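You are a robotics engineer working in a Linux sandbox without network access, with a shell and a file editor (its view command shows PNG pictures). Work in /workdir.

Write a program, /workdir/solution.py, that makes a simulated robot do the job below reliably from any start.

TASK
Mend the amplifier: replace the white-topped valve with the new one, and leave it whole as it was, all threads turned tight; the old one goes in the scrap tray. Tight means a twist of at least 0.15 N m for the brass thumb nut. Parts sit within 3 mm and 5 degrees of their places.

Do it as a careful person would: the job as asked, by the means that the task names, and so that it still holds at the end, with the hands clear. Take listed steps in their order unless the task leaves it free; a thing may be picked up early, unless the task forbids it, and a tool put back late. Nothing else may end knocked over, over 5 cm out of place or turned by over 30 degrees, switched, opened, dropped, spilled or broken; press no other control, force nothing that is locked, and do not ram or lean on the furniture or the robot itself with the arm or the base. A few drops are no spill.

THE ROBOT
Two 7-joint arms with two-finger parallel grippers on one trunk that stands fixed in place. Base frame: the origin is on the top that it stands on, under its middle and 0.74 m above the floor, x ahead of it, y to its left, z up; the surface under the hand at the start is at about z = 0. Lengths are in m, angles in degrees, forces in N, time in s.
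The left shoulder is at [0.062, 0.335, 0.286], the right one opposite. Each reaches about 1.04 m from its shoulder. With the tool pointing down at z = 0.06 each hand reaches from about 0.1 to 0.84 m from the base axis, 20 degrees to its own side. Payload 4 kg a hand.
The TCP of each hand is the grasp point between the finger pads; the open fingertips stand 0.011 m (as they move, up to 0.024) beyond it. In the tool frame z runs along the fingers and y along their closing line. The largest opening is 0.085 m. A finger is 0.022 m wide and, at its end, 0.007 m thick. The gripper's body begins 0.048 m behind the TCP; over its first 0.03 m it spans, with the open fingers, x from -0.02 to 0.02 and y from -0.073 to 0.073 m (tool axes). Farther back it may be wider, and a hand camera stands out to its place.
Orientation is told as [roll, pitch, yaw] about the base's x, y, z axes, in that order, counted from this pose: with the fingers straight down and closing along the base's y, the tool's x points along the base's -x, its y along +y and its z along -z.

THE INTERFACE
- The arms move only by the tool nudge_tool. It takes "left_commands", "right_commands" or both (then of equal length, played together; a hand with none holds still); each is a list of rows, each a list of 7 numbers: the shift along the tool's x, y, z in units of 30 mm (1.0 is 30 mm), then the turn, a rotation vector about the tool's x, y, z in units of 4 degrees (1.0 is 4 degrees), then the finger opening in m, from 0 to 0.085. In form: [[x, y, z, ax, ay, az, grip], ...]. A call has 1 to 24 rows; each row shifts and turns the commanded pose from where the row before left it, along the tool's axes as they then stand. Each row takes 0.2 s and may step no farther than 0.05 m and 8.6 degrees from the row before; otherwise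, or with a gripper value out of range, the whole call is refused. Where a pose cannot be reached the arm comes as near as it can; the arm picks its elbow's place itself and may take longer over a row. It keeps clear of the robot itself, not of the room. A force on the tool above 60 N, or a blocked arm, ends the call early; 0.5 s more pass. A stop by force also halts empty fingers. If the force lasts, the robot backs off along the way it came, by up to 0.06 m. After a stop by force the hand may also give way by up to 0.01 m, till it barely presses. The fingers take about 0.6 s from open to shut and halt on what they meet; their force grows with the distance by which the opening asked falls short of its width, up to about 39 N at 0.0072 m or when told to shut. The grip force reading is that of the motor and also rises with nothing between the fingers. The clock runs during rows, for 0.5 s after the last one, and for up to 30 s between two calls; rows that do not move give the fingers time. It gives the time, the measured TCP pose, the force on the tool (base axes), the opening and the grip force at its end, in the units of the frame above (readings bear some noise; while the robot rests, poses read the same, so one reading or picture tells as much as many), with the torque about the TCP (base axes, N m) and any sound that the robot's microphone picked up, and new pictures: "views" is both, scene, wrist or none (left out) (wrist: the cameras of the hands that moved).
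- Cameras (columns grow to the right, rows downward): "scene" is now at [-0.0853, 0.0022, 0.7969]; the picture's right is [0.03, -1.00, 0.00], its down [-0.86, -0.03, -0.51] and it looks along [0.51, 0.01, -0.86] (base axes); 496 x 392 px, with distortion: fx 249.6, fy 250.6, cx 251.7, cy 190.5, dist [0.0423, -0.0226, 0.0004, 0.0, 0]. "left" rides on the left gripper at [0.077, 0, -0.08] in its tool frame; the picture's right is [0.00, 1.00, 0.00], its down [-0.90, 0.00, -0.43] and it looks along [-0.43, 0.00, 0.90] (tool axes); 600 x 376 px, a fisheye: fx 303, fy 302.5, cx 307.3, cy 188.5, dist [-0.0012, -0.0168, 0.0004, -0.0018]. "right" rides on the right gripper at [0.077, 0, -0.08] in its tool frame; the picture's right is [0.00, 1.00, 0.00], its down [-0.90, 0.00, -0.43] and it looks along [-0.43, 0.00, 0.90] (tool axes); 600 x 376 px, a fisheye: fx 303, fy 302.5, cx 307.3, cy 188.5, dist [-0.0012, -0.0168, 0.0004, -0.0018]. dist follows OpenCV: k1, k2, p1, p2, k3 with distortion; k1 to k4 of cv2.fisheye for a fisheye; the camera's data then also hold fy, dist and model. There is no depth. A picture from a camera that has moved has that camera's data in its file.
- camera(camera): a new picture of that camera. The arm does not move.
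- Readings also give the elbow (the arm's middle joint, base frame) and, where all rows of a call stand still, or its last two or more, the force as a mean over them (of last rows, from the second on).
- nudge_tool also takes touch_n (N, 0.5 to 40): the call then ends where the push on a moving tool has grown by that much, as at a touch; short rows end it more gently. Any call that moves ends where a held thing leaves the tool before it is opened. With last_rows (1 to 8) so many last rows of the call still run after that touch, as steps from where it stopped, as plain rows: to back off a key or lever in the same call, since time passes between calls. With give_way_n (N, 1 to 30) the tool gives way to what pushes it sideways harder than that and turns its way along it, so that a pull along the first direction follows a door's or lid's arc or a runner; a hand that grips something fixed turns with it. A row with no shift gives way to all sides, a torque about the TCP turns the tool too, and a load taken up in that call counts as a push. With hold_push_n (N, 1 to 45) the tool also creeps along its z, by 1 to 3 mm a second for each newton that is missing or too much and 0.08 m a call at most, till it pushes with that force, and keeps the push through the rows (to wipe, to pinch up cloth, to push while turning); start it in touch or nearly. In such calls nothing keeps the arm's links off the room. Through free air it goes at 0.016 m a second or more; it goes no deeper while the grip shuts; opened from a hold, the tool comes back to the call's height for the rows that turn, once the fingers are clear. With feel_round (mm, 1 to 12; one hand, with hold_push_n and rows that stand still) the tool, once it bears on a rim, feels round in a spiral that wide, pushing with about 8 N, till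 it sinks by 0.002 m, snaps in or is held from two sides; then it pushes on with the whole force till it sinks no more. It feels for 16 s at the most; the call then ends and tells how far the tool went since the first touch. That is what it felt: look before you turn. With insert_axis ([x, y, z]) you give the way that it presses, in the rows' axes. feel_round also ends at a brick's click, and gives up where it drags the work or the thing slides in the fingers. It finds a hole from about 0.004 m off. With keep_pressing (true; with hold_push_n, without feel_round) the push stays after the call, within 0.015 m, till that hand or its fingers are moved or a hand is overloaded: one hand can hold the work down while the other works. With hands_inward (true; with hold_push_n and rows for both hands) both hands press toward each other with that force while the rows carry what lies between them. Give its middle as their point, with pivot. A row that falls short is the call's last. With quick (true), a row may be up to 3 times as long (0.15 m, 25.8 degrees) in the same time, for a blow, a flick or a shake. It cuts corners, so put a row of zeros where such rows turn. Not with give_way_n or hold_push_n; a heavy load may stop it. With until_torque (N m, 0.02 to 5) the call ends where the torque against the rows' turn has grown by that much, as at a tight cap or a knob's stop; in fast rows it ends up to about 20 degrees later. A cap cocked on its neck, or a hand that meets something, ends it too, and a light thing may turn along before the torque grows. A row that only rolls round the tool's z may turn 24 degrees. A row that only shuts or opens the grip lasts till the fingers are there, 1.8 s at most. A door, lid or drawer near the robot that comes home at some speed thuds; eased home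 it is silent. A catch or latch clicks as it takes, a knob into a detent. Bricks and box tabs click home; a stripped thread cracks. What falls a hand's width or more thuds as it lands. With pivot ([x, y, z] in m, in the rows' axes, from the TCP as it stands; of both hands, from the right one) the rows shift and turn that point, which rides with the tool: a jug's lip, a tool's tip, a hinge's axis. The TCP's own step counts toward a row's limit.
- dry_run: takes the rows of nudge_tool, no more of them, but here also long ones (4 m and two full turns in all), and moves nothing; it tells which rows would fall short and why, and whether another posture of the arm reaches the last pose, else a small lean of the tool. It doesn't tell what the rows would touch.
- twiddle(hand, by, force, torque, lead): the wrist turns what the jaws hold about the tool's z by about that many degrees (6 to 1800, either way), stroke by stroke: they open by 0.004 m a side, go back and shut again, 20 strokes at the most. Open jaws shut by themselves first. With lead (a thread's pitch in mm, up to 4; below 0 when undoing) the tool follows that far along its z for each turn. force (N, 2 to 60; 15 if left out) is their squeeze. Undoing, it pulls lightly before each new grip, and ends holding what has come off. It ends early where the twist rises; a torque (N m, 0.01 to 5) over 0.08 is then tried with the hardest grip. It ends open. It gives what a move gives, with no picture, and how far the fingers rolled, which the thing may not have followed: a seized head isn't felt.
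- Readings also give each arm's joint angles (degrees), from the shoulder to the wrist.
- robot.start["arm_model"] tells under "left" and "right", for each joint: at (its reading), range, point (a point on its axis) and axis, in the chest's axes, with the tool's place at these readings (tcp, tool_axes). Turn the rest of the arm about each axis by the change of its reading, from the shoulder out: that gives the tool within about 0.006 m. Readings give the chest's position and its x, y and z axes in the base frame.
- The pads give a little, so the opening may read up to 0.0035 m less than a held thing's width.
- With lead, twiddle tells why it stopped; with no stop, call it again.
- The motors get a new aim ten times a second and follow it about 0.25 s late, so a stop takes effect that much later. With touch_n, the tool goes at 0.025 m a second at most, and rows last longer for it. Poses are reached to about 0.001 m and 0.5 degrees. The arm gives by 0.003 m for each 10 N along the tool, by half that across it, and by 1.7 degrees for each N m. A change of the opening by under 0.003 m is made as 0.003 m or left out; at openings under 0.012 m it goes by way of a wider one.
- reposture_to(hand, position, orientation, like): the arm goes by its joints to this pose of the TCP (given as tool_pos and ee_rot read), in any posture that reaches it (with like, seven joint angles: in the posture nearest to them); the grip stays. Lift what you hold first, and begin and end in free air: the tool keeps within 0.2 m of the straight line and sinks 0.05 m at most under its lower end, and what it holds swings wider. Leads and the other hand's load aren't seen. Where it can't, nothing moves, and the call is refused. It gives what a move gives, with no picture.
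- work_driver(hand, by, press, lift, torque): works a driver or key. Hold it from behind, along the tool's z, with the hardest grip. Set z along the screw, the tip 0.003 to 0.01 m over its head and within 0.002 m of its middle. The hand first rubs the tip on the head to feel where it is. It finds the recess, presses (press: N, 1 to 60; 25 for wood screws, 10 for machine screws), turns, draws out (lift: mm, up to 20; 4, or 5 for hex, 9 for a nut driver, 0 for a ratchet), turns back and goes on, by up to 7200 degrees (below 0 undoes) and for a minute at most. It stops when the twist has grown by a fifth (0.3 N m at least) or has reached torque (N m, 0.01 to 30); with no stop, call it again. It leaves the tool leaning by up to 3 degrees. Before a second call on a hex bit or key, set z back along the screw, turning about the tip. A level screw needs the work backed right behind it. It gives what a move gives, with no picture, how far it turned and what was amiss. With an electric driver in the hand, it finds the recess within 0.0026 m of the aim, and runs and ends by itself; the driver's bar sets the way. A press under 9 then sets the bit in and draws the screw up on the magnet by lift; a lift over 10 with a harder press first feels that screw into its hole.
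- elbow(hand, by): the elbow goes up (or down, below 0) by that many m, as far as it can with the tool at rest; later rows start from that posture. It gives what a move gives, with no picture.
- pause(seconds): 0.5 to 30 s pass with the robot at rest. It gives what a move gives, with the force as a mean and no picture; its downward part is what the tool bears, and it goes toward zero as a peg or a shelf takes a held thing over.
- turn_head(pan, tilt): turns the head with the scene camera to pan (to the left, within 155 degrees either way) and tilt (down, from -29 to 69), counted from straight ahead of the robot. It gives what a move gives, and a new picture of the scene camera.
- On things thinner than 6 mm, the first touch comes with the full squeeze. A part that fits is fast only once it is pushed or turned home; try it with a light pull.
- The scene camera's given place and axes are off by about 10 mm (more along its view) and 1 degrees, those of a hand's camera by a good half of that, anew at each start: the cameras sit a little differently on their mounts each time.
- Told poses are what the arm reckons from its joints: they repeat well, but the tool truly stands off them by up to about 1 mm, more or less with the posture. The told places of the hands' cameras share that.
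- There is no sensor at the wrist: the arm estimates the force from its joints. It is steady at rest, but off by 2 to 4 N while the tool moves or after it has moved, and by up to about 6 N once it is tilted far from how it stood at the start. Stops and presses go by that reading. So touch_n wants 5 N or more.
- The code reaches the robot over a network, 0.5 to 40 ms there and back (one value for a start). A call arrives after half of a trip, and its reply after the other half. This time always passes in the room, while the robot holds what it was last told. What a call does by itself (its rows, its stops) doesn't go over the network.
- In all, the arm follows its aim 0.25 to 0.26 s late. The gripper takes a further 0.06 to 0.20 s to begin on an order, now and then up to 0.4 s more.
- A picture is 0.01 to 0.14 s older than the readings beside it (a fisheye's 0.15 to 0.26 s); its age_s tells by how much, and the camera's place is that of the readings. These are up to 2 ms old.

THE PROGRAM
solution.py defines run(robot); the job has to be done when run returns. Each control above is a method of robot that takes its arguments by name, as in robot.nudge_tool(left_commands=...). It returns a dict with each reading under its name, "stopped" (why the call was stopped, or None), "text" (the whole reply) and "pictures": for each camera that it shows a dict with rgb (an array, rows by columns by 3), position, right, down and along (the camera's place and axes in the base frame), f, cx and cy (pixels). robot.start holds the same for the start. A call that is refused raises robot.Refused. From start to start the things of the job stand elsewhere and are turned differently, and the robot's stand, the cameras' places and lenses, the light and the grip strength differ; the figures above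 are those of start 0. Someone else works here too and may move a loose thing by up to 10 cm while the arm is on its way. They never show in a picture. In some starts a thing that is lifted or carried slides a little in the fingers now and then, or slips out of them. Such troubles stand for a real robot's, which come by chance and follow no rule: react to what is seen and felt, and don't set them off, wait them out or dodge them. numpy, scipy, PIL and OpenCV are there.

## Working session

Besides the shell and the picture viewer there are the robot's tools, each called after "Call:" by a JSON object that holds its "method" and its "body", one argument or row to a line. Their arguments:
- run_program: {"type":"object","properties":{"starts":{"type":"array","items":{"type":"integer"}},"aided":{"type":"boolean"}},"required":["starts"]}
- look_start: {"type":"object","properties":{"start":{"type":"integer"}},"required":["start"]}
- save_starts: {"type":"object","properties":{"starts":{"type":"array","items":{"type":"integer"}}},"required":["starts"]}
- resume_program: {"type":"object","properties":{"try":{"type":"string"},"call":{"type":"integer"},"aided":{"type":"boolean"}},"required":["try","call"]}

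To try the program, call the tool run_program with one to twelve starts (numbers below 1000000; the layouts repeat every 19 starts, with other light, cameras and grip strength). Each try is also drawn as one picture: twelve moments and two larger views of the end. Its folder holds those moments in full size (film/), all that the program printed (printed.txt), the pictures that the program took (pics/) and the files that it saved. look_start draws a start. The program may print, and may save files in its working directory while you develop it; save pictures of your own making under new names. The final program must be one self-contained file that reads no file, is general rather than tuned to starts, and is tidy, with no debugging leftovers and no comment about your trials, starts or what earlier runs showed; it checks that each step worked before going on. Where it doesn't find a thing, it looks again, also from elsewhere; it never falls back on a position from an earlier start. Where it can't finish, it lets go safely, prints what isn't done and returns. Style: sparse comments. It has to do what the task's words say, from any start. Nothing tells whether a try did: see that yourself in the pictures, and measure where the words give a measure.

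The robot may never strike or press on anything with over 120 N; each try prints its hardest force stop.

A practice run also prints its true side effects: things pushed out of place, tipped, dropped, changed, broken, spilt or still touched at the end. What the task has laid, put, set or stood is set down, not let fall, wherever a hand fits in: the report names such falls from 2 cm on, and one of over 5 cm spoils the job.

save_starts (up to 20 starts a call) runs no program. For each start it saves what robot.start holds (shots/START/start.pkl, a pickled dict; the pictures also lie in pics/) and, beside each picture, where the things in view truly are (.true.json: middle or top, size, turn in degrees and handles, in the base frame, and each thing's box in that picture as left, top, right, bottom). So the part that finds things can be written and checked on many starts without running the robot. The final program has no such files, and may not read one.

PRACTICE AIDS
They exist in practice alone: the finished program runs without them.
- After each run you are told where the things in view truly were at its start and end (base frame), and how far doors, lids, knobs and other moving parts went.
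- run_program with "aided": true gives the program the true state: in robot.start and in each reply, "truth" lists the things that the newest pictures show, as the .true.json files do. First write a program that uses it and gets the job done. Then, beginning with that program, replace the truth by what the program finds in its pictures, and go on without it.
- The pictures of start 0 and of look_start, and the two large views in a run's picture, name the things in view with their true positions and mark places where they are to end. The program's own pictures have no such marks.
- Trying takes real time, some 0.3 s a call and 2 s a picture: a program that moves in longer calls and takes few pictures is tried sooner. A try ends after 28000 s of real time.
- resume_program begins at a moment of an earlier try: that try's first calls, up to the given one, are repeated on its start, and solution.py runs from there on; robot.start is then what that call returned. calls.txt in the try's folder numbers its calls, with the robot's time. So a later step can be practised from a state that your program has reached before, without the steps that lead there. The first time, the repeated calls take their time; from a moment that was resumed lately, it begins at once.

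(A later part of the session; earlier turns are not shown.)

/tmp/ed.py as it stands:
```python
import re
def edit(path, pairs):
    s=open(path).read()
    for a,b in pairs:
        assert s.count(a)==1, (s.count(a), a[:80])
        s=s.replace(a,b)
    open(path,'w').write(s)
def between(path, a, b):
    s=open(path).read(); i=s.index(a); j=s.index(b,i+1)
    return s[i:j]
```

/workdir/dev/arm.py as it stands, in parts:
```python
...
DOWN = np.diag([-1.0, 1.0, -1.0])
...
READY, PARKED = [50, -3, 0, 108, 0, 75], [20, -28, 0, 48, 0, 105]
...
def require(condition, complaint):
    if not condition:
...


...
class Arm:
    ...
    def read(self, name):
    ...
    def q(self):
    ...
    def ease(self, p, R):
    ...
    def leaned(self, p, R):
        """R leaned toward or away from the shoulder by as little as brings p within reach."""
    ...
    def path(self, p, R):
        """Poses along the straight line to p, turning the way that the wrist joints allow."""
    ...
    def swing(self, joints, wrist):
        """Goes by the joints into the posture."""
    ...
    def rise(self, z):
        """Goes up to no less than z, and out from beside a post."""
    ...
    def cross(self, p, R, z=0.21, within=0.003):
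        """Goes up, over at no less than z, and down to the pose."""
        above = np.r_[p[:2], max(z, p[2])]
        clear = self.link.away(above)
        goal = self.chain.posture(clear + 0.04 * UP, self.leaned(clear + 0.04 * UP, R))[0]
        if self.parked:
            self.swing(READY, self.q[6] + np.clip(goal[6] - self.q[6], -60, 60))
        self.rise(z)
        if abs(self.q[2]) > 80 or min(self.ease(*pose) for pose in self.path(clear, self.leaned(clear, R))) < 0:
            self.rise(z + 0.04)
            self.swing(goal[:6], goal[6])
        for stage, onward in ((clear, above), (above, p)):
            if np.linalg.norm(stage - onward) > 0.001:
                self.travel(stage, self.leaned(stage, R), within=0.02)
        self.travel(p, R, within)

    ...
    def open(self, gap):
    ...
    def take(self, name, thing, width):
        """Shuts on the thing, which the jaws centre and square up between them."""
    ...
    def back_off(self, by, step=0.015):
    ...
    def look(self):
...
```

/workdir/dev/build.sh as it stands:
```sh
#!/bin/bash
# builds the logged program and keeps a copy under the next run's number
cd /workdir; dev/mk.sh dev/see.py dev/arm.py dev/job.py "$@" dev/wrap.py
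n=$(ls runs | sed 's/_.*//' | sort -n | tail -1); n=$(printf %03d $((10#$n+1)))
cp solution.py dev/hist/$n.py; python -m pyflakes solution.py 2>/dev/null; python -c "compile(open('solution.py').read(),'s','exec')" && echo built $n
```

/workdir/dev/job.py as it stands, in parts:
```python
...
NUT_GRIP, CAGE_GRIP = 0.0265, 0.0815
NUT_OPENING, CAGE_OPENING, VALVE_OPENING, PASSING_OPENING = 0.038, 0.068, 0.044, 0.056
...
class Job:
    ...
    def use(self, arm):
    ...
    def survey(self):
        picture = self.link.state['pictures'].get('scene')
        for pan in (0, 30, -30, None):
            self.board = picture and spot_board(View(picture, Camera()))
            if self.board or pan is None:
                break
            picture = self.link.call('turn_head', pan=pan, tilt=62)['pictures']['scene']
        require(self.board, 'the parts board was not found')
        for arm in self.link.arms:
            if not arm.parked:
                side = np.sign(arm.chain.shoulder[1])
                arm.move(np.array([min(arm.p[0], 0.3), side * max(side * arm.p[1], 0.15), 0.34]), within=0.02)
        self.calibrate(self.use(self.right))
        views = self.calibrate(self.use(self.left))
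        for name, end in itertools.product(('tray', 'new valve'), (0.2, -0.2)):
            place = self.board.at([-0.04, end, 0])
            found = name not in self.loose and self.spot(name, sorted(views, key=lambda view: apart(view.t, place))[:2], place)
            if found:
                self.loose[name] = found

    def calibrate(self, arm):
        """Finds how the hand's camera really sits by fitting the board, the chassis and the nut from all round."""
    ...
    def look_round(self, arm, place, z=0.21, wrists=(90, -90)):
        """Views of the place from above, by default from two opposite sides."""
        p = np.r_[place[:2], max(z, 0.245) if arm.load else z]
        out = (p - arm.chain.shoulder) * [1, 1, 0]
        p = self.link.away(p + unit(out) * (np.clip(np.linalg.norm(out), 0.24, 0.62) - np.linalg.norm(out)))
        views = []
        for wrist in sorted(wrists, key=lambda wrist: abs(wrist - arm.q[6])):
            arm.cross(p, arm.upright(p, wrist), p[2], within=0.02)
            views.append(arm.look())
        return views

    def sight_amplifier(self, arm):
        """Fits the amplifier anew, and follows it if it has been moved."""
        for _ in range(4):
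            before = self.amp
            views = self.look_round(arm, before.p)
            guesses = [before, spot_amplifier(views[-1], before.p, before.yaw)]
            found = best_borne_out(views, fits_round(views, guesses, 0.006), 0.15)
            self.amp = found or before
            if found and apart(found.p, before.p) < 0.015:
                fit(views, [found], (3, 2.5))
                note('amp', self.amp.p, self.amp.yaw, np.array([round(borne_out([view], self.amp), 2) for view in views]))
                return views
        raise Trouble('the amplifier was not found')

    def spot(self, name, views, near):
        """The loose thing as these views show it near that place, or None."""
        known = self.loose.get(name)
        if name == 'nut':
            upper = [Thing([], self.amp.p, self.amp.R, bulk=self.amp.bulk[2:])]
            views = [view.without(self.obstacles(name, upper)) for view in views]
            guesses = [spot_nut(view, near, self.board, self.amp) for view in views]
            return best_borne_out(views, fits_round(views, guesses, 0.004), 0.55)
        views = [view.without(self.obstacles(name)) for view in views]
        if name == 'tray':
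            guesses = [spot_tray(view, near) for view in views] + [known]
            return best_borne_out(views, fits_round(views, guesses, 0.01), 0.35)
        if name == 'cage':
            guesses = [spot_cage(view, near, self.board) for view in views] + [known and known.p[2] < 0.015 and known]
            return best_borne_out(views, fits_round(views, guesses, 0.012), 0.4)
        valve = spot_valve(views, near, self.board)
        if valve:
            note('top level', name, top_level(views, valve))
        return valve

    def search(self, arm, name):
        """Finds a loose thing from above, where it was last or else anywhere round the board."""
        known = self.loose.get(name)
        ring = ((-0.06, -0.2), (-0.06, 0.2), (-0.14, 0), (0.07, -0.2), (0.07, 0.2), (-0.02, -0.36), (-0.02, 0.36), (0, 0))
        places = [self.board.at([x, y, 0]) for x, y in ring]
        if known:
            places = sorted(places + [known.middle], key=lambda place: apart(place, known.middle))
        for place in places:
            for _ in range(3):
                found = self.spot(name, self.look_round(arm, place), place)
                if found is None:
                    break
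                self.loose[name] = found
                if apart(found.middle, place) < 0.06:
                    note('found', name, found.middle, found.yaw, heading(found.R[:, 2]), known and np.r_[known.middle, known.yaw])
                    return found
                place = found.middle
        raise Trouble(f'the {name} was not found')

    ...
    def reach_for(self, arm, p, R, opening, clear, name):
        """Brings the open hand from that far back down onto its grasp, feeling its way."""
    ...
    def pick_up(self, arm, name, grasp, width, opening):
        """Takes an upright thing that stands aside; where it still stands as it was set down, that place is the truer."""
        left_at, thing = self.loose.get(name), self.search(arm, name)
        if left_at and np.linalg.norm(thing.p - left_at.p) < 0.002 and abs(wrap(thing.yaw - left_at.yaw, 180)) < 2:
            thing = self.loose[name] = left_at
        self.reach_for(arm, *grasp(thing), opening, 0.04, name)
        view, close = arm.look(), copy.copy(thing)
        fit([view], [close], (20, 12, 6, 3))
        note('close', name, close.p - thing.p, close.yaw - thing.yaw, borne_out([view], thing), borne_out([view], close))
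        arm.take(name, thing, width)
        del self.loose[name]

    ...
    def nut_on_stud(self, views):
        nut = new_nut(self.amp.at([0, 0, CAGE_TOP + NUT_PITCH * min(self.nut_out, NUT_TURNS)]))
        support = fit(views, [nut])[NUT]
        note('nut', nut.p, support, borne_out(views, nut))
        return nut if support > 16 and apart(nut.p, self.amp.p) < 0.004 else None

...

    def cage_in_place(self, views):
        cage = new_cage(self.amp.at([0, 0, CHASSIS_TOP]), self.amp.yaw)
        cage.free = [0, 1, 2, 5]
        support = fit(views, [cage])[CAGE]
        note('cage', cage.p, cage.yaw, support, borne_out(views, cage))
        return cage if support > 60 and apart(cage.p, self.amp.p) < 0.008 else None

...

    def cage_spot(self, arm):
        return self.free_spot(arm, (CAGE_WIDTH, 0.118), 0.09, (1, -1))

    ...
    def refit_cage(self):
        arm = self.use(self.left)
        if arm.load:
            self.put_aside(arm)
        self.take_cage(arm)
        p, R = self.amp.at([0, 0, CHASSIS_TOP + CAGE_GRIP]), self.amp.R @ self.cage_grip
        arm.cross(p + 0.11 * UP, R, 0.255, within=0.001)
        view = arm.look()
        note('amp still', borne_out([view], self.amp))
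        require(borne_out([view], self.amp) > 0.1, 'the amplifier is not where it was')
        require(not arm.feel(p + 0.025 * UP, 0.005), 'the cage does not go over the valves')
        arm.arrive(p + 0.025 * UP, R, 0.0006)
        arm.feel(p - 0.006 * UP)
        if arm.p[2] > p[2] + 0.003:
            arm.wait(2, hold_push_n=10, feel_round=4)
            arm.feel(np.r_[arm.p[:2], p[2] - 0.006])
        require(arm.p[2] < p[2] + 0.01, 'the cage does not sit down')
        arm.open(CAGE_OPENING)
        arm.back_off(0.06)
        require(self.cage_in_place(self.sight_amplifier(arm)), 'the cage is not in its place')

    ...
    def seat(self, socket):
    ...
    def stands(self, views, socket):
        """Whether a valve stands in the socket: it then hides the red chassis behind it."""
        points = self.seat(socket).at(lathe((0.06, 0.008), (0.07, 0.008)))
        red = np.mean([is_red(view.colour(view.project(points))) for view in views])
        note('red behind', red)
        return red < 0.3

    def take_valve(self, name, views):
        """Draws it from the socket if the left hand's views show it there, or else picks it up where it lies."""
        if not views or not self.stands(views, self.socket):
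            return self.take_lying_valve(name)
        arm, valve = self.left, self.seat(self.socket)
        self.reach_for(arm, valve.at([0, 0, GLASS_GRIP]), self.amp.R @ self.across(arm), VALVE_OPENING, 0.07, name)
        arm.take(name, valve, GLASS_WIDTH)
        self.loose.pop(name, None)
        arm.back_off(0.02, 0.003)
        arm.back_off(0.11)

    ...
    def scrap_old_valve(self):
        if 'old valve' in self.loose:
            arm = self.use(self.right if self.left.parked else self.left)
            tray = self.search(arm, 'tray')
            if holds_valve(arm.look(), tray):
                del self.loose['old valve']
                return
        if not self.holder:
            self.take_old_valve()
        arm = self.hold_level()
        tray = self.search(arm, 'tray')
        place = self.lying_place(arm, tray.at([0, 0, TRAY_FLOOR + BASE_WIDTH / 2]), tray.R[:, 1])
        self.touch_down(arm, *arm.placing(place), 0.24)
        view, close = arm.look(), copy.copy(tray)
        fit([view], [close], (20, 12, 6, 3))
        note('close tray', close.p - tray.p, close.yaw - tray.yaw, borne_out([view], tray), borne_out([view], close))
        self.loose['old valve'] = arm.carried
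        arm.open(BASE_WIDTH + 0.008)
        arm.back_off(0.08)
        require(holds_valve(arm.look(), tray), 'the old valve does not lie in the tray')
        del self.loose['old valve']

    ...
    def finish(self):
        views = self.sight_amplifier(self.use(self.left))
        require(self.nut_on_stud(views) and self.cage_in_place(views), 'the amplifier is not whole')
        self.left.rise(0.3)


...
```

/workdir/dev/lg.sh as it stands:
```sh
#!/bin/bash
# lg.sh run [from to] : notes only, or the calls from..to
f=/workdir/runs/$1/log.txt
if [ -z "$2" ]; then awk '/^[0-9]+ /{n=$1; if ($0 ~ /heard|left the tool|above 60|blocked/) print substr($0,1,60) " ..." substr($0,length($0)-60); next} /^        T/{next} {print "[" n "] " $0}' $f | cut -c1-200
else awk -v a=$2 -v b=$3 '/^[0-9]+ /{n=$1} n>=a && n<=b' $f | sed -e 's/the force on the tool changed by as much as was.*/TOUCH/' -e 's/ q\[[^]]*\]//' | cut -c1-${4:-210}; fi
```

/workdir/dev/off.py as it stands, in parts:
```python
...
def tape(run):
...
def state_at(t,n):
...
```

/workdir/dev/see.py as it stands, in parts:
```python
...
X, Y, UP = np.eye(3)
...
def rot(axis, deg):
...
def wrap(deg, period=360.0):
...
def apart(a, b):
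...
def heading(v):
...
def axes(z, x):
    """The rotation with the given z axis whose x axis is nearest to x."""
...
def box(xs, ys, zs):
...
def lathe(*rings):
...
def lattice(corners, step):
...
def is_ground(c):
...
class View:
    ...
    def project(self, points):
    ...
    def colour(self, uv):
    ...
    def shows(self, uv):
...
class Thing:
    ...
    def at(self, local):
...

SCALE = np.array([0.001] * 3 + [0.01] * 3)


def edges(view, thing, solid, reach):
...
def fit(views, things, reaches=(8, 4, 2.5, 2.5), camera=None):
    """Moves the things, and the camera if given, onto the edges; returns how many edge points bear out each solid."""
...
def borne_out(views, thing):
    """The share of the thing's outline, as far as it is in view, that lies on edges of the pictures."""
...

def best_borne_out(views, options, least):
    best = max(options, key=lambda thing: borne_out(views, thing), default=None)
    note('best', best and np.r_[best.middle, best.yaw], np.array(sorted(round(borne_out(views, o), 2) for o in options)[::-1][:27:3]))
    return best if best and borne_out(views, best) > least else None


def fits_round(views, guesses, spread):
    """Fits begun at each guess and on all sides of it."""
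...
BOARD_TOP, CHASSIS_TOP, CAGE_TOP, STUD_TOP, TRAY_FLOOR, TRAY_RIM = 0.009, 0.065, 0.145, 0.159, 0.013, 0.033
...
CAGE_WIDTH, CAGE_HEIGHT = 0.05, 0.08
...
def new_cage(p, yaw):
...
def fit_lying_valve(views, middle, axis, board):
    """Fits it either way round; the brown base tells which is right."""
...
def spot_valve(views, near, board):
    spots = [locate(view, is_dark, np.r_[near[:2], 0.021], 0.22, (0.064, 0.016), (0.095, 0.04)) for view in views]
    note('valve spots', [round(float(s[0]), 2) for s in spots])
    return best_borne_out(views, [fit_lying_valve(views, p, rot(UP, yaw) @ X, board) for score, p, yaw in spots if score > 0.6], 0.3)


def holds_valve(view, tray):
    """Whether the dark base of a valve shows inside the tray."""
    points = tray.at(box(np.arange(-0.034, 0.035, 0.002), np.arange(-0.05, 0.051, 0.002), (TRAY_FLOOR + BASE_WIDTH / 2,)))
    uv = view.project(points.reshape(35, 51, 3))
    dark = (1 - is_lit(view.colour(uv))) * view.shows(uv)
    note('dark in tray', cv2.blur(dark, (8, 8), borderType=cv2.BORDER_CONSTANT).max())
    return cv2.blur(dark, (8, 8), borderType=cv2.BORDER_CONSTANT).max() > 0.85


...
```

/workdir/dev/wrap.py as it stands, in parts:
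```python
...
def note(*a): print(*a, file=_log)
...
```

```bash
cd /workdir && cat > /tmp/p.py <<'E'
exec(open('/tmp/ed.py').read())
S,A,J='dev/see.py','dev/arm.py','dev/job.py'
edit(S,[
("def best_borne_out(views, options, least):\n",'def best_borne_out(views, options, near, least):\n    """The likeliest of the options, or None; less is asked of one far from where the cameras looked."""\n'),
("    return best if best and borne_out(views, best) > least else None","    return best if best and borne_out(views, best) > least * (1 if apart(best.middle, near) < CLOSE else 0.6) else None"),
("SCALE = np.array([0.001] * 3 + [0.01] * 3)\n","SCALE = np.array([0.001] * 3 + [0.01] * 3)\nCLOSE = 0.06\n"),
("    return best_borne_out(views, [fit_lying_valve(views, p, rot(UP, yaw) @ X, board) for score, p, yaw in spots if score > 0.6], 0.3)",
 "    options = [fit_lying_valve(views, p, rot(UP, yaw) @ X, board) for score, p, yaw in spots if score > 0.6]\n    return best_borne_out(views, options, near, 0.3)"),
("def holds_valve",'''def see_through(views, points):
    """The share of the points behind which the chassis, the board or the bench shows."""
    uvs = [(view, view.project(points)) for view in views]
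    return np.mean(np.concatenate([is_ground(view.colour(uv))[view.shows(uv)] for view, uv in uvs] + [[1.0]]))


def still_there(view, thing):
    """Whether a look from close by shows the thing where it is thought to be."""
    seen = copy.copy(thing)
    fit([view], [seen], (20, 12, 6, 3))
    note('close', seen.p - thing.p, seen.yaw - thing.yaw, borne_out([view], seen))
    return apart(seen.p, thing.p) < 0.006 and borne_out([view], seen) > 0.2


def holds_valve'''),
])
edit(A,[
(between(A,"        if abs(self.q[2]) > 80","        for stage, onward"),'''        twisted = abs(self.q[2]) > 60 and all(arm is self or arm.parked for arm in self.link.arms)
        if twisted or min(self.ease(*pose) for pose in self.path(clear, self.leaned(clear, R))) < 0:
            self.rise(z + 0.04)
            try:
                self.swing(goal[:6], goal[6])
            except Trouble:
                self.rise(0.3)
                self.swing(READY, self.q[6])
                self.swing(goal[:6], goal[6])
'''),
])
edit(J,[
("        self.calibrate(self.use(self.right))\n        views = self.calibrate(self.use(self.left))\n","        views = self.calibrate(self.use(self.right)) + self.calibrate(self.use(self.left))\n"),
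("place = self.board.at([-0.04, end, 0])","place = self.board.at([-0.06, end, 0])"),
("apart(view.t, place))[:2], place)","apart(view.t, place))[:4], place)"),
("(0.2, -0.2)):\n            place","(0.24, -0.24)):\n            place"),
("np.clip(np.linalg.norm(out), 0.24, 0.62)","np.clip(np.linalg.norm(out), 0.27, 0.62)"),
("fits_round(views, guesses, 0.006), 0.15)","fits_round(views, guesses, 0.006), before.middle, 0.15)"),
("fits_round(views, guesses, 0.004), 0.55)","fits_round(views, guesses, 0.004), near, 0.55)"),
("fits_round(views, guesses, 0.01), 0.35)","fits_round(views, guesses, 0.01), near, 0.35)"),
("fits_round(views, guesses, 0.012), 0.4)","fits_round(views, guesses, 0.012), near, 0.4)"),
("if apart(found.middle, place) < 0.06:","if apart(found.middle, place) < CLOSE:"),
(between(J,"        view, close = arm.look(), copy.copy(thing)","        arm.take(name, thing, width)"),"        still_there(arm.look(), thing)\n"),
(between(J,"        view, close = arm.look(), copy.copy(tray)","        self.loose['old valve'] = arm.carried"),"        require(still_there(arm.look(), tray), 'the tray is not where it was')\n"),
(between(J,"    def cage_in_place","    def cage_spot"),'''    def cage_on_amplifier(self, views):
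        cage = new_cage(self.amp.at([0, 0, CHASSIS_TOP]), self.amp.yaw)
        gaps = see_through(views, cage.at(lattice(box((-0.022, 0.022), (-0.056, 0.056), (CAGE_HEIGHT,)), 0.003)))
        note('cage gaps', gaps)
        if gaps > 0.35:
            return None
        cage.free = [0, 1, 2, 5]
        fit(views, [cage], (12, 8, 4, 2.5))
        note('cage', cage.p, cage.yaw, borne_out(views, cage))
        return cage

    def seated(self, cage):
        return cage and np.linalg.norm(cage.p - self.amp.at([0, 0, CHASSIS_TOP])) < 0.005

    def take_cage(self, arm):
        def grasp(cage):
            return cage.at([0, 0, CAGE_GRIP]), rot(UP, wrap(cage.yaw - self.amp.yaw, 180)) @ self.amp.R @ self.cage_grip

        cage = self.cage_on_amplifier(self.sight_amplifier(arm))
        if cage:
            if self.seated(cage):
                cage = new_cage(self.amp.at([0, 0, CHASSIS_TOP]), self.amp.yaw)
            self.reach_for(arm, *grasp(cage), CAGE_OPENING, 0.05, 'cage')
            arm.take('cage', cage, CAGE_WIDTH)
            self.loose.pop('cage', None)
        else:
            self.pick_up(arm, 'cage', grasp, CAGE_WIDTH, CAGE_OPENING)
        arm.back_off(0.02, 0.005)
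        arm.back_off(0.09, 0.012)

'''),
("require(self.cage_in_place(self.sight_amplifier(arm)), 'the cage is not in its place')","require(self.seated(self.cage_on_amplifier(self.sight_amplifier(arm))), 'the cage is not in its place')"),
("self.nut_on_stud(views) and self.cage_in_place(views)","self.nut_on_stud(views) and self.seated(self.cage_on_amplifier(views))"),
("        return nut if support > 16 and apart(nut.p, self.amp.p) < 0.004 else None","        return nut if borne_out(views, nut) > 0.4 and apart(nut.p, self.amp.p) < 0.004 else None"),
(between(J,"        points = self.seat(socket).at(lathe","    def take_valve"),'''        behind = see_through(views, self.seat(socket).at(lathe((0.06, 0.008), (0.07, 0.008))))
        note('red behind', behind)
        return behind < 0.3

'''),
])
E
python /tmp/p.py; dev/lg.sh 022_start11 | grep -B12 -A12 TROUBLE | head -40; dev/build.sh
```

```text
[186] best [0.235  0.1455 0.0165 0.6019] [0.82 0.81 0.81 0.81 0.81 0.56 0.54 0.39 0.28]
[186] found tray [0.235  0.1455 0.0165] 0.601946529370105 0.0 [0.2345 0.1465 0.0165 0.1237]
[186] lying place 1 [0.235 0.144 0.029]
[193] close tray [ 0.001  -0.0022  0.    ] -0.41478944344181684 0.06976744186046512 0.5
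[197] dark in tray 1.0
[204] valve spots [0.94, 0.7]
[204] best [  0.2728  -0.2546   0.0247 116.0105] [0.48]
[204] top level new valve 46.27007548014323
[204] found new valve [ 0.2728 -0.2546  0.0247] 116.01051031723999 116.01051031723999 [  0.275   -0.2555   0.0247 119.5727]
[204] grasp 0.024 -1 44 -2.3186135641071517
[213] valve spots [0.94]
[213] best [  0.2668  -0.2503   0.0247 120.441 ] [0.27]
[213] TROUBLE the new valve is not where it was
[221] valve spots [0.9, 0.93]
[221] best [  0.2715  -0.2556   0.0247 117.5692] [0.54]
[221] top level new valve 40.1341438293457
[221] found new valve [ 0.2715 -0.2556  0.0247] 117.56915262708829 117.56915262708829 [  0.2728  -0.2546   0.0247 116.0105]
[221] grasp 0.024 -1 39 -2.3
[225] valve spots [0.9]
[225] best [  0.2698  -0.2541   0.0247 117.9473] [0.48]
[225] top level new valve 49.317459742228195
[225] valve [ 0.2698 -0.2541  0.0247] 117.94730961689648
[225] grasp 0.024 -1 10 -2.3
[255] ridge (np.float32(117.67728), np.float64(233.6758423463922))
[255] held [-0.0008 -0.0002  0.0663] [ 0.0199  0.005  -0.9998] 74.74737069879461 233.6758423463922 [273, 78] [ 0.3298 -0.006   0.266 ]
[255] off -68.93215255007546
[281] ridge (np.float32(117.2316), np.float64(63.993116299222336))
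[281] held [-0.0014  0.0005  0.0681] [ 0.0182 -0.008  -0.9998] -25.41045780464397 63.993116299222336 [344, 90] [ 0.33   -0.0047  0.265 ]
[281] off 0.5925222337612865
[290] best [ 0.3005 -0.0597  0.0325 -0.0116] [0.42 0.42 0.42 0.41 0.41 0.41]
[290] amp [ 0.272  -0.0597  0.    ] -0.009540087367837407 [0.56 0.3 ]
295 545.5 fit_new_valve.insert.wait R10 {'hold_push_n': 25}  ...] F[-4.0,-5.5,25.0] g28.0 q[51,18,5,126,-5,37,49] heard: snap
[307] best [ 0.2988 -0.0604  0.0325  0.1613] [0.36 0.36 0.36 0.36 0.36 0.36]
[307] amp [ 0.2703 -0.0604  0.    ] 0.16288185308918404 [0.51 0.24]
[307] cage [ 0.2702 -0.0552  0.0812] 0.03354700438526844 71 0.24749163879598662
[312] TROUBLE the left hand shut to 0.0067 m instead of 0.05 m
[322] best [ 0.2989 -0.0604  0.0325  0.2234] [0.38 0.38 0.38 0.38 0.38 0.38]
[322] amp [ 0.2704 -0.0605  0.    ] 0.2243852207668609 [0.26 0.51]
[322] cage [ 0.27   -0.0554  0.0809] 0.11966039624903904 76 0.2708333333333333
[327] TROUBLE the left hand shut to 0.0067 m instead of 0.05 m
built 024
```

Call:
{"method": "run_program", "body": {
  "starts": [6,7,9,13,14,15,16,17,18],
  "aided": true
}}

```text
start 6: the program ran to its end; ended at 877 s after 388 calls; force stops 0; side effects: none; picture: runs/024_start6/film.png
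truly, at the start (base frame, m): black valve cage middle [0.221, -0.01, 0.105], turned -90.0 degrees; valve middle [0.221, 0.024, 0.097], turned -90.0 degrees; valve middle [0.278, -0.212, 0.025], turned -137.0 degrees; brass thumb nut middle [0.221, -0.01, 0.152], turned -90.0 degrees; white-topped valve middle [0.221, -0.044, 0.097], turned -90.0 degrees; scrap tray top [0.185, 0.195, 0.013], turned -90.0 degrees; amplifier leaflet middle [0.501, -0.007, 0.133], turned -91.0 degrees; valve amplifier middle [0.249, -0.01, 0.084], turned -90.0 degrees; scrap tray middle [0.185, 0.195, 0.021], turned -90.0 degrees
truly, at the end (base frame, m): black valve cage middle [0.221, -0.011, 0.105], turned -90.0 degrees; valve middle [0.221, 0.024, 0.097], turned -90.0 degrees; valve middle [0.221, -0.044, 0.097], turned -89.0 degrees; brass thumb nut middle [0.221, -0.01, 0.151], turned -9.0 degrees; white-topped valve middle [0.185, 0.196, 0.028], turned 16.0 degrees; scrap tray top [0.185, 0.195, 0.013], turned -90.0 degrees; valve amplifier middle [0.249, -0.01, 0.084], turned -90.0 degrees; blue parts board middle [0.245, -0.01, 0.013], turned -90.0 degrees; amplifier leaflet middle [0.501, -0.007, 0.133], turned -91.0 degrees; scrap tray middle [0.185, 0.195, 0.021], turned -90.0 degrees
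Done.

start 7: the program ran to its end; ended at 856 s after 383 calls; force stops 0; side effects: none; picture: runs/024_start7/film.png
truly, at the start (base frame, m): black valve cage middle [0.271, 0.04, 0.105], turned -90.0 degrees; valve middle [0.271, 0.074, 0.097], turned -90.0 degrees; valve middle [0.177, -0.204, 0.025], turned -57.0 degrees; brass thumb nut middle [0.271, 0.04, 0.152], turned -90.0 degrees; white-topped valve middle [0.271, 0.006, 0.097], turned -90.0 degrees; scrap tray top [0.235, 0.245, 0.013], turned -90.0 degrees; amplifier leaflet middle [0.563, 0.015, 0.133], turned -91.0 degrees; valve amplifier middle [0.299, 0.04, 0.084], turned -90.0 degrees; scrap tray middle [0.235, 0.245, 0.021], turned -90.0 degrees; blue parts board middle [0.295, 0.04, 0.013], turned -90.0 degrees
truly, at the end (base frame, m): black valve cage middle [0.271, 0.04, 0.105], turned -90.0 degrees; valve middle [0.271, 0.074, 0.097], turned -90.0 degrees; valve middle [0.271, 0.006, 0.097], turned -92.0 degrees; brass thumb nut middle [0.271, 0.04, 0.151], turned 97.0 degrees; white-topped valve middle [0.233, 0.245, 0.028], turned 4.0 degrees; scrap tray top [0.235, 0.245, 0.013], turned -90.0 degrees; valve amplifier middle [0.299, 0.04, 0.084], turned -90.0 degrees; blue parts board middle [0.295, 0.04, 0.013], turned -90.0 degrees; scrap tray middle [0.235, 0.245, 0.021], turned -90.0 degrees; amplifier leaflet middle [0.563, 0.015, 0.133], turned -91.0 degrees
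fit_new_valve: the new valve slipped out of the left hand
Done.

start 9: the program ran to its end; ended at 950 s after 437 calls; force stops 0; side effects: none; picture: runs/024_start9/film.png
truly, at the start (base frame, m): black valve cage middle [0.221, -0.01, 0.105], turned -90.0 degrees; valve middle [0.221, 0.024, 0.097], turned -90.0 degrees; valve middle [0.26, -0.344, 0.015], turned 156.0 degrees; brass thumb nut middle [0.221, -0.01, 0.152], turned -90.0 degrees; white-topped valve middle [0.221, -0.044, 0.097], turned -90.0 degrees; scrap tray top [0.185, 0.195, 0.013], turned -90.0 degrees; valve amplifier middle [0.249, -0.01, 0.084], turned -90.0 degrees; amplifier leaflet middle [0.509, -0.086, 0.133], turned -90.0 degrees; scrap tray middle [0.185, 0.195, 0.021], turned -90.0 degrees; blue parts board middle [0.245, -0.01, 0.013], turned -90.0 degrees
truly, at the end (base frame, m): black valve cage middle [0.221, -0.01, 0.105], turned -90.0 degrees; valve middle [0.221, 0.024, 0.097], turned -90.0 degrees; valve middle [0.221, -0.044, 0.097], turned -89.0 degrees; brass thumb nut middle [0.221, -0.01, 0.151], turned 1.0 degrees; white-topped valve middle [0.182, 0.192, 0.028], turned 16.0 degrees; scrap tray top [0.185, 0.195, 0.013], turned -90.0 degrees; valve amplifier middle [0.249, -0.01, 0.084], turned -90.0 degrees; blue parts board middle [0.245, -0.01, 0.013], turned -90.0 degrees; scrap tray middle [0.185, 0.195, 0.021], turned -90.0 degrees; amplifier leaflet middle [0.509, -0.086, 0.133], turned -90.0 degrees
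refit_nut: the left hand shut to 0.0000 m instead of 0.0252 m
refit_nut: the nut slipped out of the left hand
Done.

start 13: the program ran to its end; ended at 916 s after 449 calls; force stops 0; side effects: none; picture: runs/024_start13/film.png
truly, at the start (base frame, m): black valve cage middle [0.271, -0.11, 0.105], turned -90.0 degrees; valve middle [0.271, -0.076, 0.097], turned -90.0 degrees; valve middle [0.292, -0.354, 0.025], turned -151.0 degrees; brass thumb nut middle [0.271, -0.11, 0.152], turned -90.0 degrees; white-topped valve middle [0.271, -0.144, 0.097], turned -90.0 degrees; scrap tray top [0.235, 0.095, 0.013], turned -90.0 degrees; valve amplifier middle [0.299, -0.11, 0.084], turned -90.0 degrees; amplifier leaflet middle [0.546, -0.141, 0.133], turned -88.0 degrees
truly, at the end (base frame, m): black valve cage middle [0.271, -0.11, 0.105], turned -90.0 degrees; valve middle [0.271, -0.076, 0.097], turned -90.0 degrees; valve middle [0.271, -0.144, 0.097], turned -89.0 degrees; brass thumb nut middle [0.271, -0.11, 0.151], turned -1.0 degrees; white-topped valve middle [0.235, 0.09, 0.028], turned 16.0 degrees; scrap tray top [0.235, 0.095, 0.013], turned -90.0 degrees; valve amplifier middle [0.299, -0.11, 0.084], turned -90.0 degrees; blue parts board middle [0.295, -0.11, 0.013], turned -90.0 degrees; amplifier leaflet middle [0.546, -0.141, 0.133], turned -88.0 degrees; scrap tray middle [0.235, 0.095, 0.021], turned -90.0 degrees
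survey: the camera could not be checked
Done.

start 14: the program ran to its end; ended at 321 s after 206 calls; force stops 0; side effects: none; picture: runs/024_start14/film.png
truly, at the start (base frame, m): black valve cage middle [0.271, 0.04, 0.105], turned -90.0 degrees; valve middle [0.271, 0.074, 0.097], turned -90.0 degrees; valve middle [0.304, -0.22, 0.025], turned 3.0 degrees; brass thumb nut middle [0.271, 0.04, 0.152], turned -90.0 degrees; white-topped valve middle [0.271, 0.006, 0.097], turned -90.0 degrees; scrap tray top [0.235, 0.245, 0.013], turned -90.0 degrees; valve amplifier middle [0.299, 0.04, 0.084], turned -90.0 degrees; amplifier leaflet middle [0.539, 0.106, 0.133], turned -90.0 degrees; scrap tray middle [0.235, 0.245, 0.021], turned -90.0 degrees
truly, at the end (base frame, m): black valve cage middle [0.271, 0.04, 0.105], turned -90.0 degrees; valve middle [0.271, 0.074, 0.097], turned -90.0 degrees; valve middle [0.304, -0.22, 0.025], turned 3.0 degrees; brass thumb nut middle [0.271, 0.04, 0.152], turned -90.0 degrees; white-topped valve middle [0.271, 0.006, 0.097], turned -90.0 degrees; scrap tray top [0.235, 0.245, 0.013], turned -90.0 degrees
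survey: the camera could not be checked
survey: the camera could not be checked
survey: the camera could not be checked
survey: the camera could not be checked
Not done: survey, remove nut, remove cage, scrap old valve, fit new valve, refit cage, refit nut, finish

start 15: the program ran to its end; ended at 325 s after 205 calls; force stops 0; side effects: none; picture: runs/024_start15/film.png
truly, at the start (base frame, m): black valve cage middle [0.271, 0.04, 0.105], turned -90.0 degrees; valve middle [0.271, 0.074, 0.097], turned -90.0 degrees; valve middle [0.305, -0.219, 0.025], turned 87.0 degrees; brass thumb nut middle [0.271, 0.04, 0.152], turned -90.0 degrees; white-topped valve middle [0.271, 0.006, 0.097], turned -90.0 degrees; scrap tray top [0.235, 0.245, 0.013], turned -90.0 degrees; valve amplifier middle [0.299, 0.04, 0.084], turned -90.0 degrees; scrap tray middle [0.235, 0.245, 0.021], turned -90.0 degrees; amplifier leaflet middle [0.553, 0.092, 0.133], turned -91.0 degrees
truly, at the end (base frame, m): black valve cage middle [0.271, 0.04, 0.105], turned -90.0 degrees; valve middle [0.271, 0.074, 0.097], turned -90.0 degrees; valve middle [0.305, -0.219, 0.025], turned 87.0 degrees; brass thumb nut middle [0.271, 0.04, 0.152], turned -90.0 degrees; white-topped valve middle [0.271, 0.006, 0.097], turned -90.0 degrees; scrap tray top [0.235, 0.245, 0.013], turned -90.0 degrees
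survey: the camera could not be checked
survey: the camera could not be checked
survey: the camera could not be checked
survey: the camera could not be checked
Not done: survey, remove nut, remove cage, scrap old valve, fit new valve, refit cage, refit nut, finish

start 16: the program ran to its end; ended at 854 s after 388 calls; force stops 0; side effects: none; picture: runs/024_start16/film.png
truly, at the start (base frame, m): black valve cage middle [0.271, 0.04, 0.105], turned -90.0 degrees; valve middle [0.271, 0.074, 0.097], turned -90.0 degrees; valve middle [0.253, -0.228, 0.024], turned 56.0 degrees; brass thumb nut middle [0.271, 0.04, 0.152], turned -90.0 degrees; white-topped valve middle [0.271, 0.006, 0.097], turned -90.0 degrees; scrap tray top [0.235, 0.245, 0.013], turned -90.0 degrees; valve amplifier middle [0.299, 0.04, 0.084], turned -90.0 degrees; amplifier leaflet middle [0.551, 0.06, 0.133], turned -89.0 degrees; blue parts board middle [0.295, 0.04, 0.013], turned -90.0 degrees; scrap tray middle [0.235, 0.245, 0.021], turned -90.0 degrees
truly, at the end (base frame, m): black valve cage middle [0.271, 0.041, 0.105], turned -90.0 degrees; valve middle [0.271, 0.074, 0.097], turned -90.0 degrees; valve middle [0.271, 0.006, 0.097], turned -81.0 degrees; brass thumb nut middle [0.271, 0.04, 0.151], turned 106.0 degrees; white-topped valve middle [0.236, 0.242, 0.028], turned 16.0 degrees; scrap tray top [0.235, 0.245, 0.013], turned -90.0 degrees; valve amplifier middle [0.299, 0.04, 0.084], turned -90.0 degrees; blue parts board middle [0.295, 0.04, 0.013], turned -90.0 degrees; amplifier leaflet middle [0.551, 0.06, 0.133], turned -89.0 degrees; scrap tray middle [0.235, 0.245, 0.021], turned -90.0 degrees
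Done.

start 17: the program ran to its end; ended at 828 s after 411 calls; force stops 0; side effects: none; picture: runs/024_start17/film.png
truly, at the start (base frame, m): black valve cage middle [0.321, -0.01, 0.105], turned -90.0 degrees; valve middle [0.321, 0.024, 0.097], turned -90.0 degrees; valve middle [0.186, -0.245, 0.015], turned 157.0 degrees; brass thumb nut middle [0.321, -0.01, 0.152], turned -90.0 degrees; white-topped valve middle [0.321, -0.044, 0.097], turned -90.0 degrees; scrap tray top [0.285, 0.195, 0.013], turned -90.0 degrees; valve amplifier middle [0.349, -0.01, 0.084], turned -90.0 degrees; amplifier leaflet middle [0.596, -0.003, 0.133], turned -89.0 degrees; blue parts board middle [0.345, -0.01, 0.013], turned -90.0 degrees; scrap tray middle [0.285, 0.195, 0.021], turned -90.0 degrees
truly, at the end (base frame, m): black valve cage middle [0.322, -0.01, 0.105], turned -90.0 degrees; valve middle [0.321, 0.024, 0.097], turned -90.0 degrees; valve middle [0.321, -0.044, 0.097], turned -82.0 degrees; brass thumb nut middle [0.321, -0.01, 0.151], turned -3.0 degrees; white-topped valve middle [0.282, 0.193, 0.028], turned 4.0 degrees; scrap tray top [0.285, 0.195, 0.013], turned -90.0 degrees; valve amplifier middle [0.349, -0.01, 0.084], turned -90.0 degrees; blue parts board middle [0.345, -0.01, 0.013], turned -90.0 degrees; amplifier leaflet middle [0.596, -0.003, 0.133], turned -89.0 degrees; scrap tray middle [0.285, 0.195, 0.021], turned -90.0 degrees
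Done.

start 18: the program ran to its end; ended at 843 s after 395 calls; force stops 0; side effects: none; picture: runs/024_start18/film.png
truly, at the start (base frame, m): black valve cage middle [0.221, -0.01, 0.105], turned -90.0 degrees; valve middle [0.221, 0.024, 0.097], turned -90.0 degrees; valve middle [0.248, -0.22, 0.025], turned 68.0 degrees; brass thumb nut middle [0.221, -0.01, 0.152], turned -90.0 degrees; white-topped valve middle [0.221, -0.044, 0.097], turned -90.0 degrees; scrap tray top [0.185, 0.195, 0.013], turned -90.0 degrees; amplifier leaflet middle [0.49, -0.036, 0.133], turned -91.0 degrees; valve amplifier middle [0.249, -0.01, 0.084], turned -90.0 degrees
truly, at the end (base frame, m): black valve cage middle [0.222, -0.009, 0.105], turned -90.0 degrees; valve middle [0.221, 0.024, 0.097], turned -90.0 degrees; valve middle [0.221, -0.044, 0.097], turned -95.0 degrees; brass thumb nut middle [0.221, -0.01, 0.151], turned 4.0 degrees; white-topped valve middle [0.185, 0.194, 0.028], turned 16.0 degrees; scrap tray top [0.185, 0.195, 0.013], turned -90.0 degrees; valve amplifier middle [0.249, -0.01, 0.084], turned -90.0 degrees; blue parts board middle [0.245, -0.01, 0.013], turned -90.0 degrees; amplifier leaflet middle [0.49, -0.036, 0.133], turned -91.0 degrees; scrap tray middle [0.185, 0.195, 0.021], turned -90.0 degrees
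Done.
```

```bash
cd /workdir && for s in 13 14 15; do dev/lg.sh 024_start$s | grep calib | cut -c1-150; done; cat > /tmp/a.py <<'E'
exec(open('/workdir/dev/rp.py').read())
import re,sys
for run in sys.argv[1:]:
    t=tape(run); L=open(f'/workdir/runs/{run}/log.txt').read().split('\n'); n=0; out=[]
    for l in L:
        m=re.match(r'(\d+) ',l)
        if m: n=int(m[1])
        if l.startswith('held ['):
            v=[float(x) if x!='None' else np.nan for x in re.findall(r'-?[\d.]+(?:e-?\d+)?|None',l)]
            est=wrap(v[6]-v[7])   # yaw of key in the tool frame
            st=state_at(t,n); side='left' if t[n][1]['camera']=='right' else 'right'
            R=Rot.from_euler('xyz',st[side+'_ee_rot'],degrees=True).as_matrix()@DOWN
            tr=[x for x in t[n][2]['truth'] if 'valve' in x['name'] and 'centre' in x and x['centre'][2]>0.2]
            H=axes(np.array(v[3:6]),rot(UP,v[6])@X)@rot(UP,v[7])
            if tr: out.append(f"{n}{side[0]} est {heading(R@H[:,0]):.0f}/{heading(R@H[:,1]):.0f} true {tr[0]['yaw']}")
        if 'snap' in l: 
            side='left' if 'left_commands' in t[n][1] else 'right'
            Rs=[Rot.from_euler('xyz',t[k][2][side+'_ee_rot'],degrees=True).as_matrix()@DOWN for k in (n-2,n-1,n)]
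            out.append('at snap key '+str([round(heading(R@H[:,0])%360-180,1) for R in Rs]))
            for k in range(n-12,n):
                if t[k][0]=='camera':
                    st=state_at(t,k); R=Rot.from_euler('xyz',st[side+'_ee_rot'],degrees=True).as_matrix()@DOWN
                    tr=[x for x in t[k][2]['truth'] if x['name']=='valve' and 'centre' in x and x['centre'][2]>0.15]
                    if tr: out.append(f"err {wrap(tr[0]['yaw']-heading(R@H[:,1])):.1f}")
            for k in range(n,len(t)):
                if t[k][0]=='camera':
                    out.append('end '+str([x['yaw'] for x in t[k][2]['truth'] if x['name']=='valve' and 'centre' in x])); break
    print(run,out)
E
python /tmp/a.py 022_start{6,7,8,9,11,12} 024_start{6,7,9,13,16,17,18}
```

```text
[25] calibrate [585, 417, 19, 150] [ 0.2703 -0.1115  0.    ] 0.03263056666825643 [ 0.27   -0.1117  0.145 ] [ 0.0017 -0.0015 -0.0008 -0.0012  0.002  -0
[49] calibrate [531, 160, 8, 4] [ 0.2711 -0.1572  0.    ] 0.03221104859024673 [ 0.2697 -0.1523  0.145 ] [ 0.002   0.0005 -0.0025 -0.0076 -0.011  -0.00
[76] calibrate [581, 442, 19, 145] [ 0.2704 -0.1113  0.    ] 0.0313501581764711 [ 0.2702 -0.1116  0.145 ] [ 0.0018 -0.0016 -0.0008 -0.0012  0.0017 -0.
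[100] calibrate [530, 400, 17, 156] [ 0.2711 -0.1089  0.    ] 0.08186844083924645 [ 0.2709 -0.1089  0.145 ] [ 0.0017  0.0003 -0.002  -0.0077 -0.0106 -
[25] calibrate [534, 450, 20, 152] [0.2706 0.0392 0.    ] 0.10588159529927432 [0.2706 0.0395 0.145 ] [ 0.0028  0.002  -0.0306 -0.0079  0.0002 -0.0039]
[49] calibrate [531, 163, 0, 14] [0.2707 0.0102 0.    ] 0.006293165316540102 [0.2733 0.0177 0.145 ] [ 0.0017  0.0035  0.0093  0.0011  0.0013 -0.0049]
[76] calibrate [538, 456, 21, 156] [0.2705 0.0392 0.    ] 0.11800134465345169 [0.2705 0.0393 0.145 ] [ 0.003   0.0023 -0.0306 -0.0074 -0.0003 -0.0041]
[101] calibrate [518, 167, 0, 12] [0.2709 0.0079 0.    ] 0.008712964286746751 [0.2645 0.0177 0.145 ] [ 0.0016  0.0033  0.0093  0.0005  0.0016 -0.0047]
[128] calibrate [536, 457, 20, 161] [0.2706 0.0393 0.    ] 0.1376535458769151 [0.2706 0.0394 0.145 ] [ 0.0029  0.0022 -0.0306 -0.0076  0.0003 -0.0045]
[152] calibrate [531, 171, 0, 9] [0.2708 0.0166 0.    ] -0.03057691507142294 [0.2612 0.0187 0.145 ] [ 0.0018  0.0034  0.0093  0.001   0.0007 -0.0046]
[179] calibrate [546, 449, 19, 159] [0.2705 0.0392 0.    ] 0.1356830426740841 [0.2705 0.0391 0.145 ] [ 0.0031  0.0019 -0.0305 -0.0082 -0.0004 -0.0046]
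[203] calibrate [515, 172, 0, 9] [0.2709 0.0123 0.    ] -0.018708522310586444 [0.2596 0.0191 0.145 ] [ 0.0019  0.0033  0.0093  0.0005  0.0008 -0.0045]
[25] calibrate [533, 371, 3, 108] [0.2697 0.0402 0.    ] 0.07894658159427798 [0.2701 0.0396 0.145 ] [-0.0041 -0.0017 -0.0003  0.0024  0.0032  0.0023]
[49] calibrate [548, 162, 0, 0] [ 0.2706 -0.0045  0.    ] -0.20314833464961776 [ 0.2706 -0.0044  0.145 ] [-0.0005  0.0046  0.0087  0.0075  0.002   0.0
[76] calibrate [483, 382, 3, 116] [0.2698 0.0402 0.    ] 0.12133440858768985 [0.2699 0.0394 0.145 ] [-0.004  -0.0017 -0.0004  0.0023  0.003   0.002 ]
[100] calibrate [541, 174, 0, 0] [ 0.2706 -0.0036  0.    ] -0.18428580332834357 [ 0.2706 -0.0035  0.145 ] [-0.0003  0.0046  0.0087  0.0075  0.0019  0.
[127] calibrate [467, 381, 5, 118] [0.2699 0.0403 0.    ] 0.09302449195530438 [0.2701 0.0395 0.145 ] [-0.004  -0.0017 -0.0002  0.0027  0.0032  0.0022]
[151] calibrate [512, 144, 0, 3] [ 0.2707 -0.0057  0.    ] -0.14582383288872072 [ 0.2651 -0.0118  0.145 ] [-0.0008  0.0043  0.0087  0.0069  0.0032  0.
[178] calibrate [512, 396, 4, 119] [0.2697 0.0401 0.    ] 0.0315759427062616 [0.2698 0.0395 0.145 ] [-0.004  -0.0014 -0.0002  0.0032  0.0026  0.0034]
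[202] calibrate [539, 152, 0, 4] [ 0.2707 -0.0141  0.    ] -0.14748062920488164 [ 0.266  -0.0159  0.145 ] [-0.0006  0.0048  0.0087  0.0078  0.0025  0.
022_start6 ['171l est 16/107 true 106.0', '242r est 67/160 true 161.0', '266r est -14/74 true 75.0', 'at snap key [np.float64(-0.2), np.float64(-0.2), np.float64(-0.2)]', 'err 0.8', 'end [-90.0, -90.0]']
022_start7 ['169l est 6/97 true 98.0', '241r est 71/163 true 164.0', '266r est -14/74 true 81.0', 'at snap key [np.float64(0.2), np.float64(0.2), np.float64(0.3)]', 'err 7.5', 'err 7.5', 'end [-90.0, -83.0]']
022_start8 ['169l est 14/106 true 97.0', '241r est 91/180 true 180.0', '268r est -15/73 true 74.0', 'at snap key [np.float64(0.1), np.float64(0.2), np.float64(0.2)]', 'err 0.3', 'err 0.5', 'end [-90.0, -89.0]']
022_start9 ['190l est 4/94 true 94.0', '287r est 62/155 true 156.0', '312r est -8/80 true 81.0', 'at snap key [np.float64(-2.5), np.float64(-2.5), np.float64(-2.5)]', 'err -0.0', 'err 2.9', 'end [-92.0, -90.0]']
022_start11 ['172l est 23/116 true 115.0', '255r est 52/145 true 146.0', '281r est -15/73 true 74.0', 'at snap key [np.float64(0.2), np.float64(0.2), np.float64(0.2)]', 'err 10.6', 'err 10.6', 'end [-90.0, -79.0]']
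022_start12 ['171l est 8/99 true 98.0', '240r est 78/169 true 169.0', '265r est -15/73 true 74.0', 'at snap key [np.float64(-0.0), np.float64(-0.0), np.float64(-0.1)]', 'err 7.7', 'err 7.0', 'end [-90.0, -82.0]']
024_start6 ['170l est 16/107 true 106.0', '239r est 66/159 true 160.0', '264r est -14/74 true 75.0', 'at snap key [np.float64(0.1), np.float64(0.1), np.float64(0.1)]', 'err 0.8', 'err 0.7', 'end [-90.0, -89.0]']
024_start7 ['165l est 15/107 true 116.0', '264l est 29/122 true 121.0', 'at snap key [np.float64(0.1), np.float64(0.0), np.float64(0.0)]', 'err -1.3', 'err -1.0', 'end [-90.0, -91.0]']
024_start9 ['171l est 6/97 true 96.0', '240r est 64/157 true 159.0', '265r est -8/81 true 81.0', 'at snap key [np.float64(-0.3), np.float64(-0.3), np.float64(-0.3)]', 'err 1.0', 'err 0.7', 'end [-90.0, -89.0]']
024_start13 ['221l est 15/107 true 106.0', '293r est 53/146 true 148.0', '317r est -15/73 true 75.0', 'at snap key [np.float64(-0.1), np.float64(-0.1), np.float64(-0.1)]', 'err 1.1', 'err 1.3', 'end [-90.0, -89.0]']
024_start16 ['168l est 15/107 true 106.0', '239r est 78/169 true 170.0', '264r est -14/74 true 75.0', 'at snap key [np.float64(0.2), np.float64(0.3), np.float64(0.3)]', 'err 1.1', 'err 8.2', 'end [-90.0, -81.0]']
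024_start17 ['172l est 26/119 true 118.0', '245r est 65/158 true 159.0', '270r est -15/72 true 75.0', 'at snap key [np.float64(-0.3), np.float64(-0.4), np.float64(-0.4)]', 'err 2.4', 'err 2.2', 'end [-90.0, -81.0]']
024_start18 ['173l est 16/108 true 95.0', '243r est 49/143 true 142.0', '268r est -17/72 true 67.0', 'at snap key [np.float64(0.1), np.float64(0.1), np.float64(0.1)]', 'err -4.5', 'err -4.6', 'end [-90.0, -95.0]']
```

```bash
cd /workdir && cat > /tmp/a.py <<'E'
exec(open('/workdir/dev/rp.py').read())
import re,sys
for run in sys.argv[1:]:
    t=tape(run); out=[]; st=dict(t[0]); last=None
    for n in range(1,len(t)):
        st.update(t[n][2])
        if t[n][0]!='camera': continue
        for side in ('left','right'):
            if not 0.027<st[side+'_finger_gap']<0.03: continue
            R=Rot.from_euler('xyz',st[side+'_ee_rot'],degrees=True).as_matrix()@DOWN; p=np.array(st[side+'_tool_pos'])
            for x in t[n][2]['truth']:
                if 'valve' in x['name'] and 'centre' in x and np.linalg.norm(x['centre']-p)<0.04:
                    c=(x['centre']-p)@R*1000
                    # yaw of the valve's y axis in the tool frame
                    d=rot(UP,x['yaw'])@X; z=-R[:,2]; d=d-UP*(d@z)/z[2]
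                    out.append(f"{n}{side[0]}({c[0]:.0f},{c[2]:.0f}){heading(d@R):.0f} g{st[side+'_finger_gap']*1000:.1f}")
    print(run,' '.join(out))
E
python /tmp/a.py 022_start{7,8,11,12} 024_start{7,16,17,18}
```

```text
022_start7 160l(0,24)-0 g28.9 163l(-1,24)4 g28.5 166l(-1,24)9 g28.5 169l(0,25)9 g28.5 232r(-1,26)92 g28.9 235r(-1,26)92 g28.9 238r(-2,26)92 g28.9 241r(-2,26)92 g28.9 257r(0,27)180 g28.9 260r(0,27)179 g28.9 263r(0,27)179 g28.9 266r(-0,28)174 g28.5 272r(0,28)173 g28.5 275r(1,28)173 g28.5
022_start8 160l(1,24)0 g28.9 163l(0,24)-0 g28.9 166l(0,24)0 g28.9 169l(0,24)8 g28.3 232r(1,26)75 g28.3 235r(1,25)74 g28.3 238r(1,26)75 g28.3 241r(1,26)75 g28.3 259r(0,25)-179 g28.9 262r(0,26)-179 g28.9 265r(-0,25)-179 g28.9 268r(-0,26)-180 g28.9 274r(-0,25)-179 g28.9 277r(-0,25)-179 g28.9
022_start11 163l(-0,25)-9 g28.5 166l(-0,25)-8 g28.5 169l(-1,25)-8 g28.5 172l(-1,25)-9 g28.5 246r(-1,27)109 g28.5 249r(-0,27)109 g28.5 252r(-0,28)110 g28.5 255r(-1,28)110 g28.5 272r(-1,29)-179 g28.5 275r(-1,29)180 g28.5 278r(-1,29)180 g28.5 281r(-1,29)180 g28.5 287r(-1,29)170 g28.0 290r(-0,29)170 g28.0
022_start12 162l(0,25)0 g28.8 165l(-1,25)7 g28.3 168l(-0,25)7 g28.3 171l(-1,25)7 g28.3 231r(-0,25)86 g28.8 234r(-1,25)86 g28.8 237r(-2,26)86 g28.8 240r(-1,25)86 g28.8 256r(2,27)180 g28.8 259r(0,27)-180 g28.8 262r(-0,27)180 g28.8 265r(1,27)180 g28.8 271r(1,27)173 g28.3 274r(2,27)173 g28.3
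024_start7 156l(0,26)0 g28.9 159l(-1,25)-0 g28.9 162l(-0,25)-0 g28.9 165l(1,27)-9 g28.5 255l(-1,25)-14 g28.5 258l(-2,25)-14 g28.5 261l(-1,24)-15 g28.5 264l(-0,25)-14 g28.5 270l(-0,25)-13 g28.5 273l(-0,25)-13 g28.5
024_start16 159l(-0,24)-0 g28.8 162l(0,24)-0 g28.8 165l(1,24)0 g28.8 168l(0,24)-0 g28.8 230r(-1,26)85 g28.5 233r(-1,26)85 g28.5 236r(-0,25)85 g28.5 239r(0,25)86 g28.5 255r(-0,29)179 g28.5 258r(0,28)179 g28.5 261r(1,28)179 g28.5 264r(1,28)179 g28.5 270r(1,28)179 g28.5 273r(0,28)172 g28.5
024_start17 163l(1,25)-11 g28.1 166l(0,26)-11 g28.1 169l(-0,25)-12 g28.1 172l(1,25)-12 g28.1 236r(0,26)98 g28.9 239r(0,25)98 g28.9 242r(-1,25)97 g28.9 245r(0,25)97 g28.9 261r(0,27)179 g28.9 264r(-0,27)179 g28.9 267r(-1,27)179 g28.9 270r(-1,27)179 g28.9 276r(-1,27)179 g28.9 279r(1,27)179 g28.9
024_start18 164l(-0,25)0 g28.9 167l(-2,25)0 g28.9 170l(-0,25)0 g28.9 173l(1,26)11 g28.1 234r(0,25)115 g28.9 237r(0,25)116 g28.9 240r(1,25)114 g28.9 243r(0,25)115 g28.9 259r(-1,27)-179 g28.9 262r(-0,27)-179 g28.9 265r(-1,27)-179 g28.9 268r(-1,27)-173 g28.5 274r(-1,27)-173 g28.5 277r(-0,27)-173 g28.5
```

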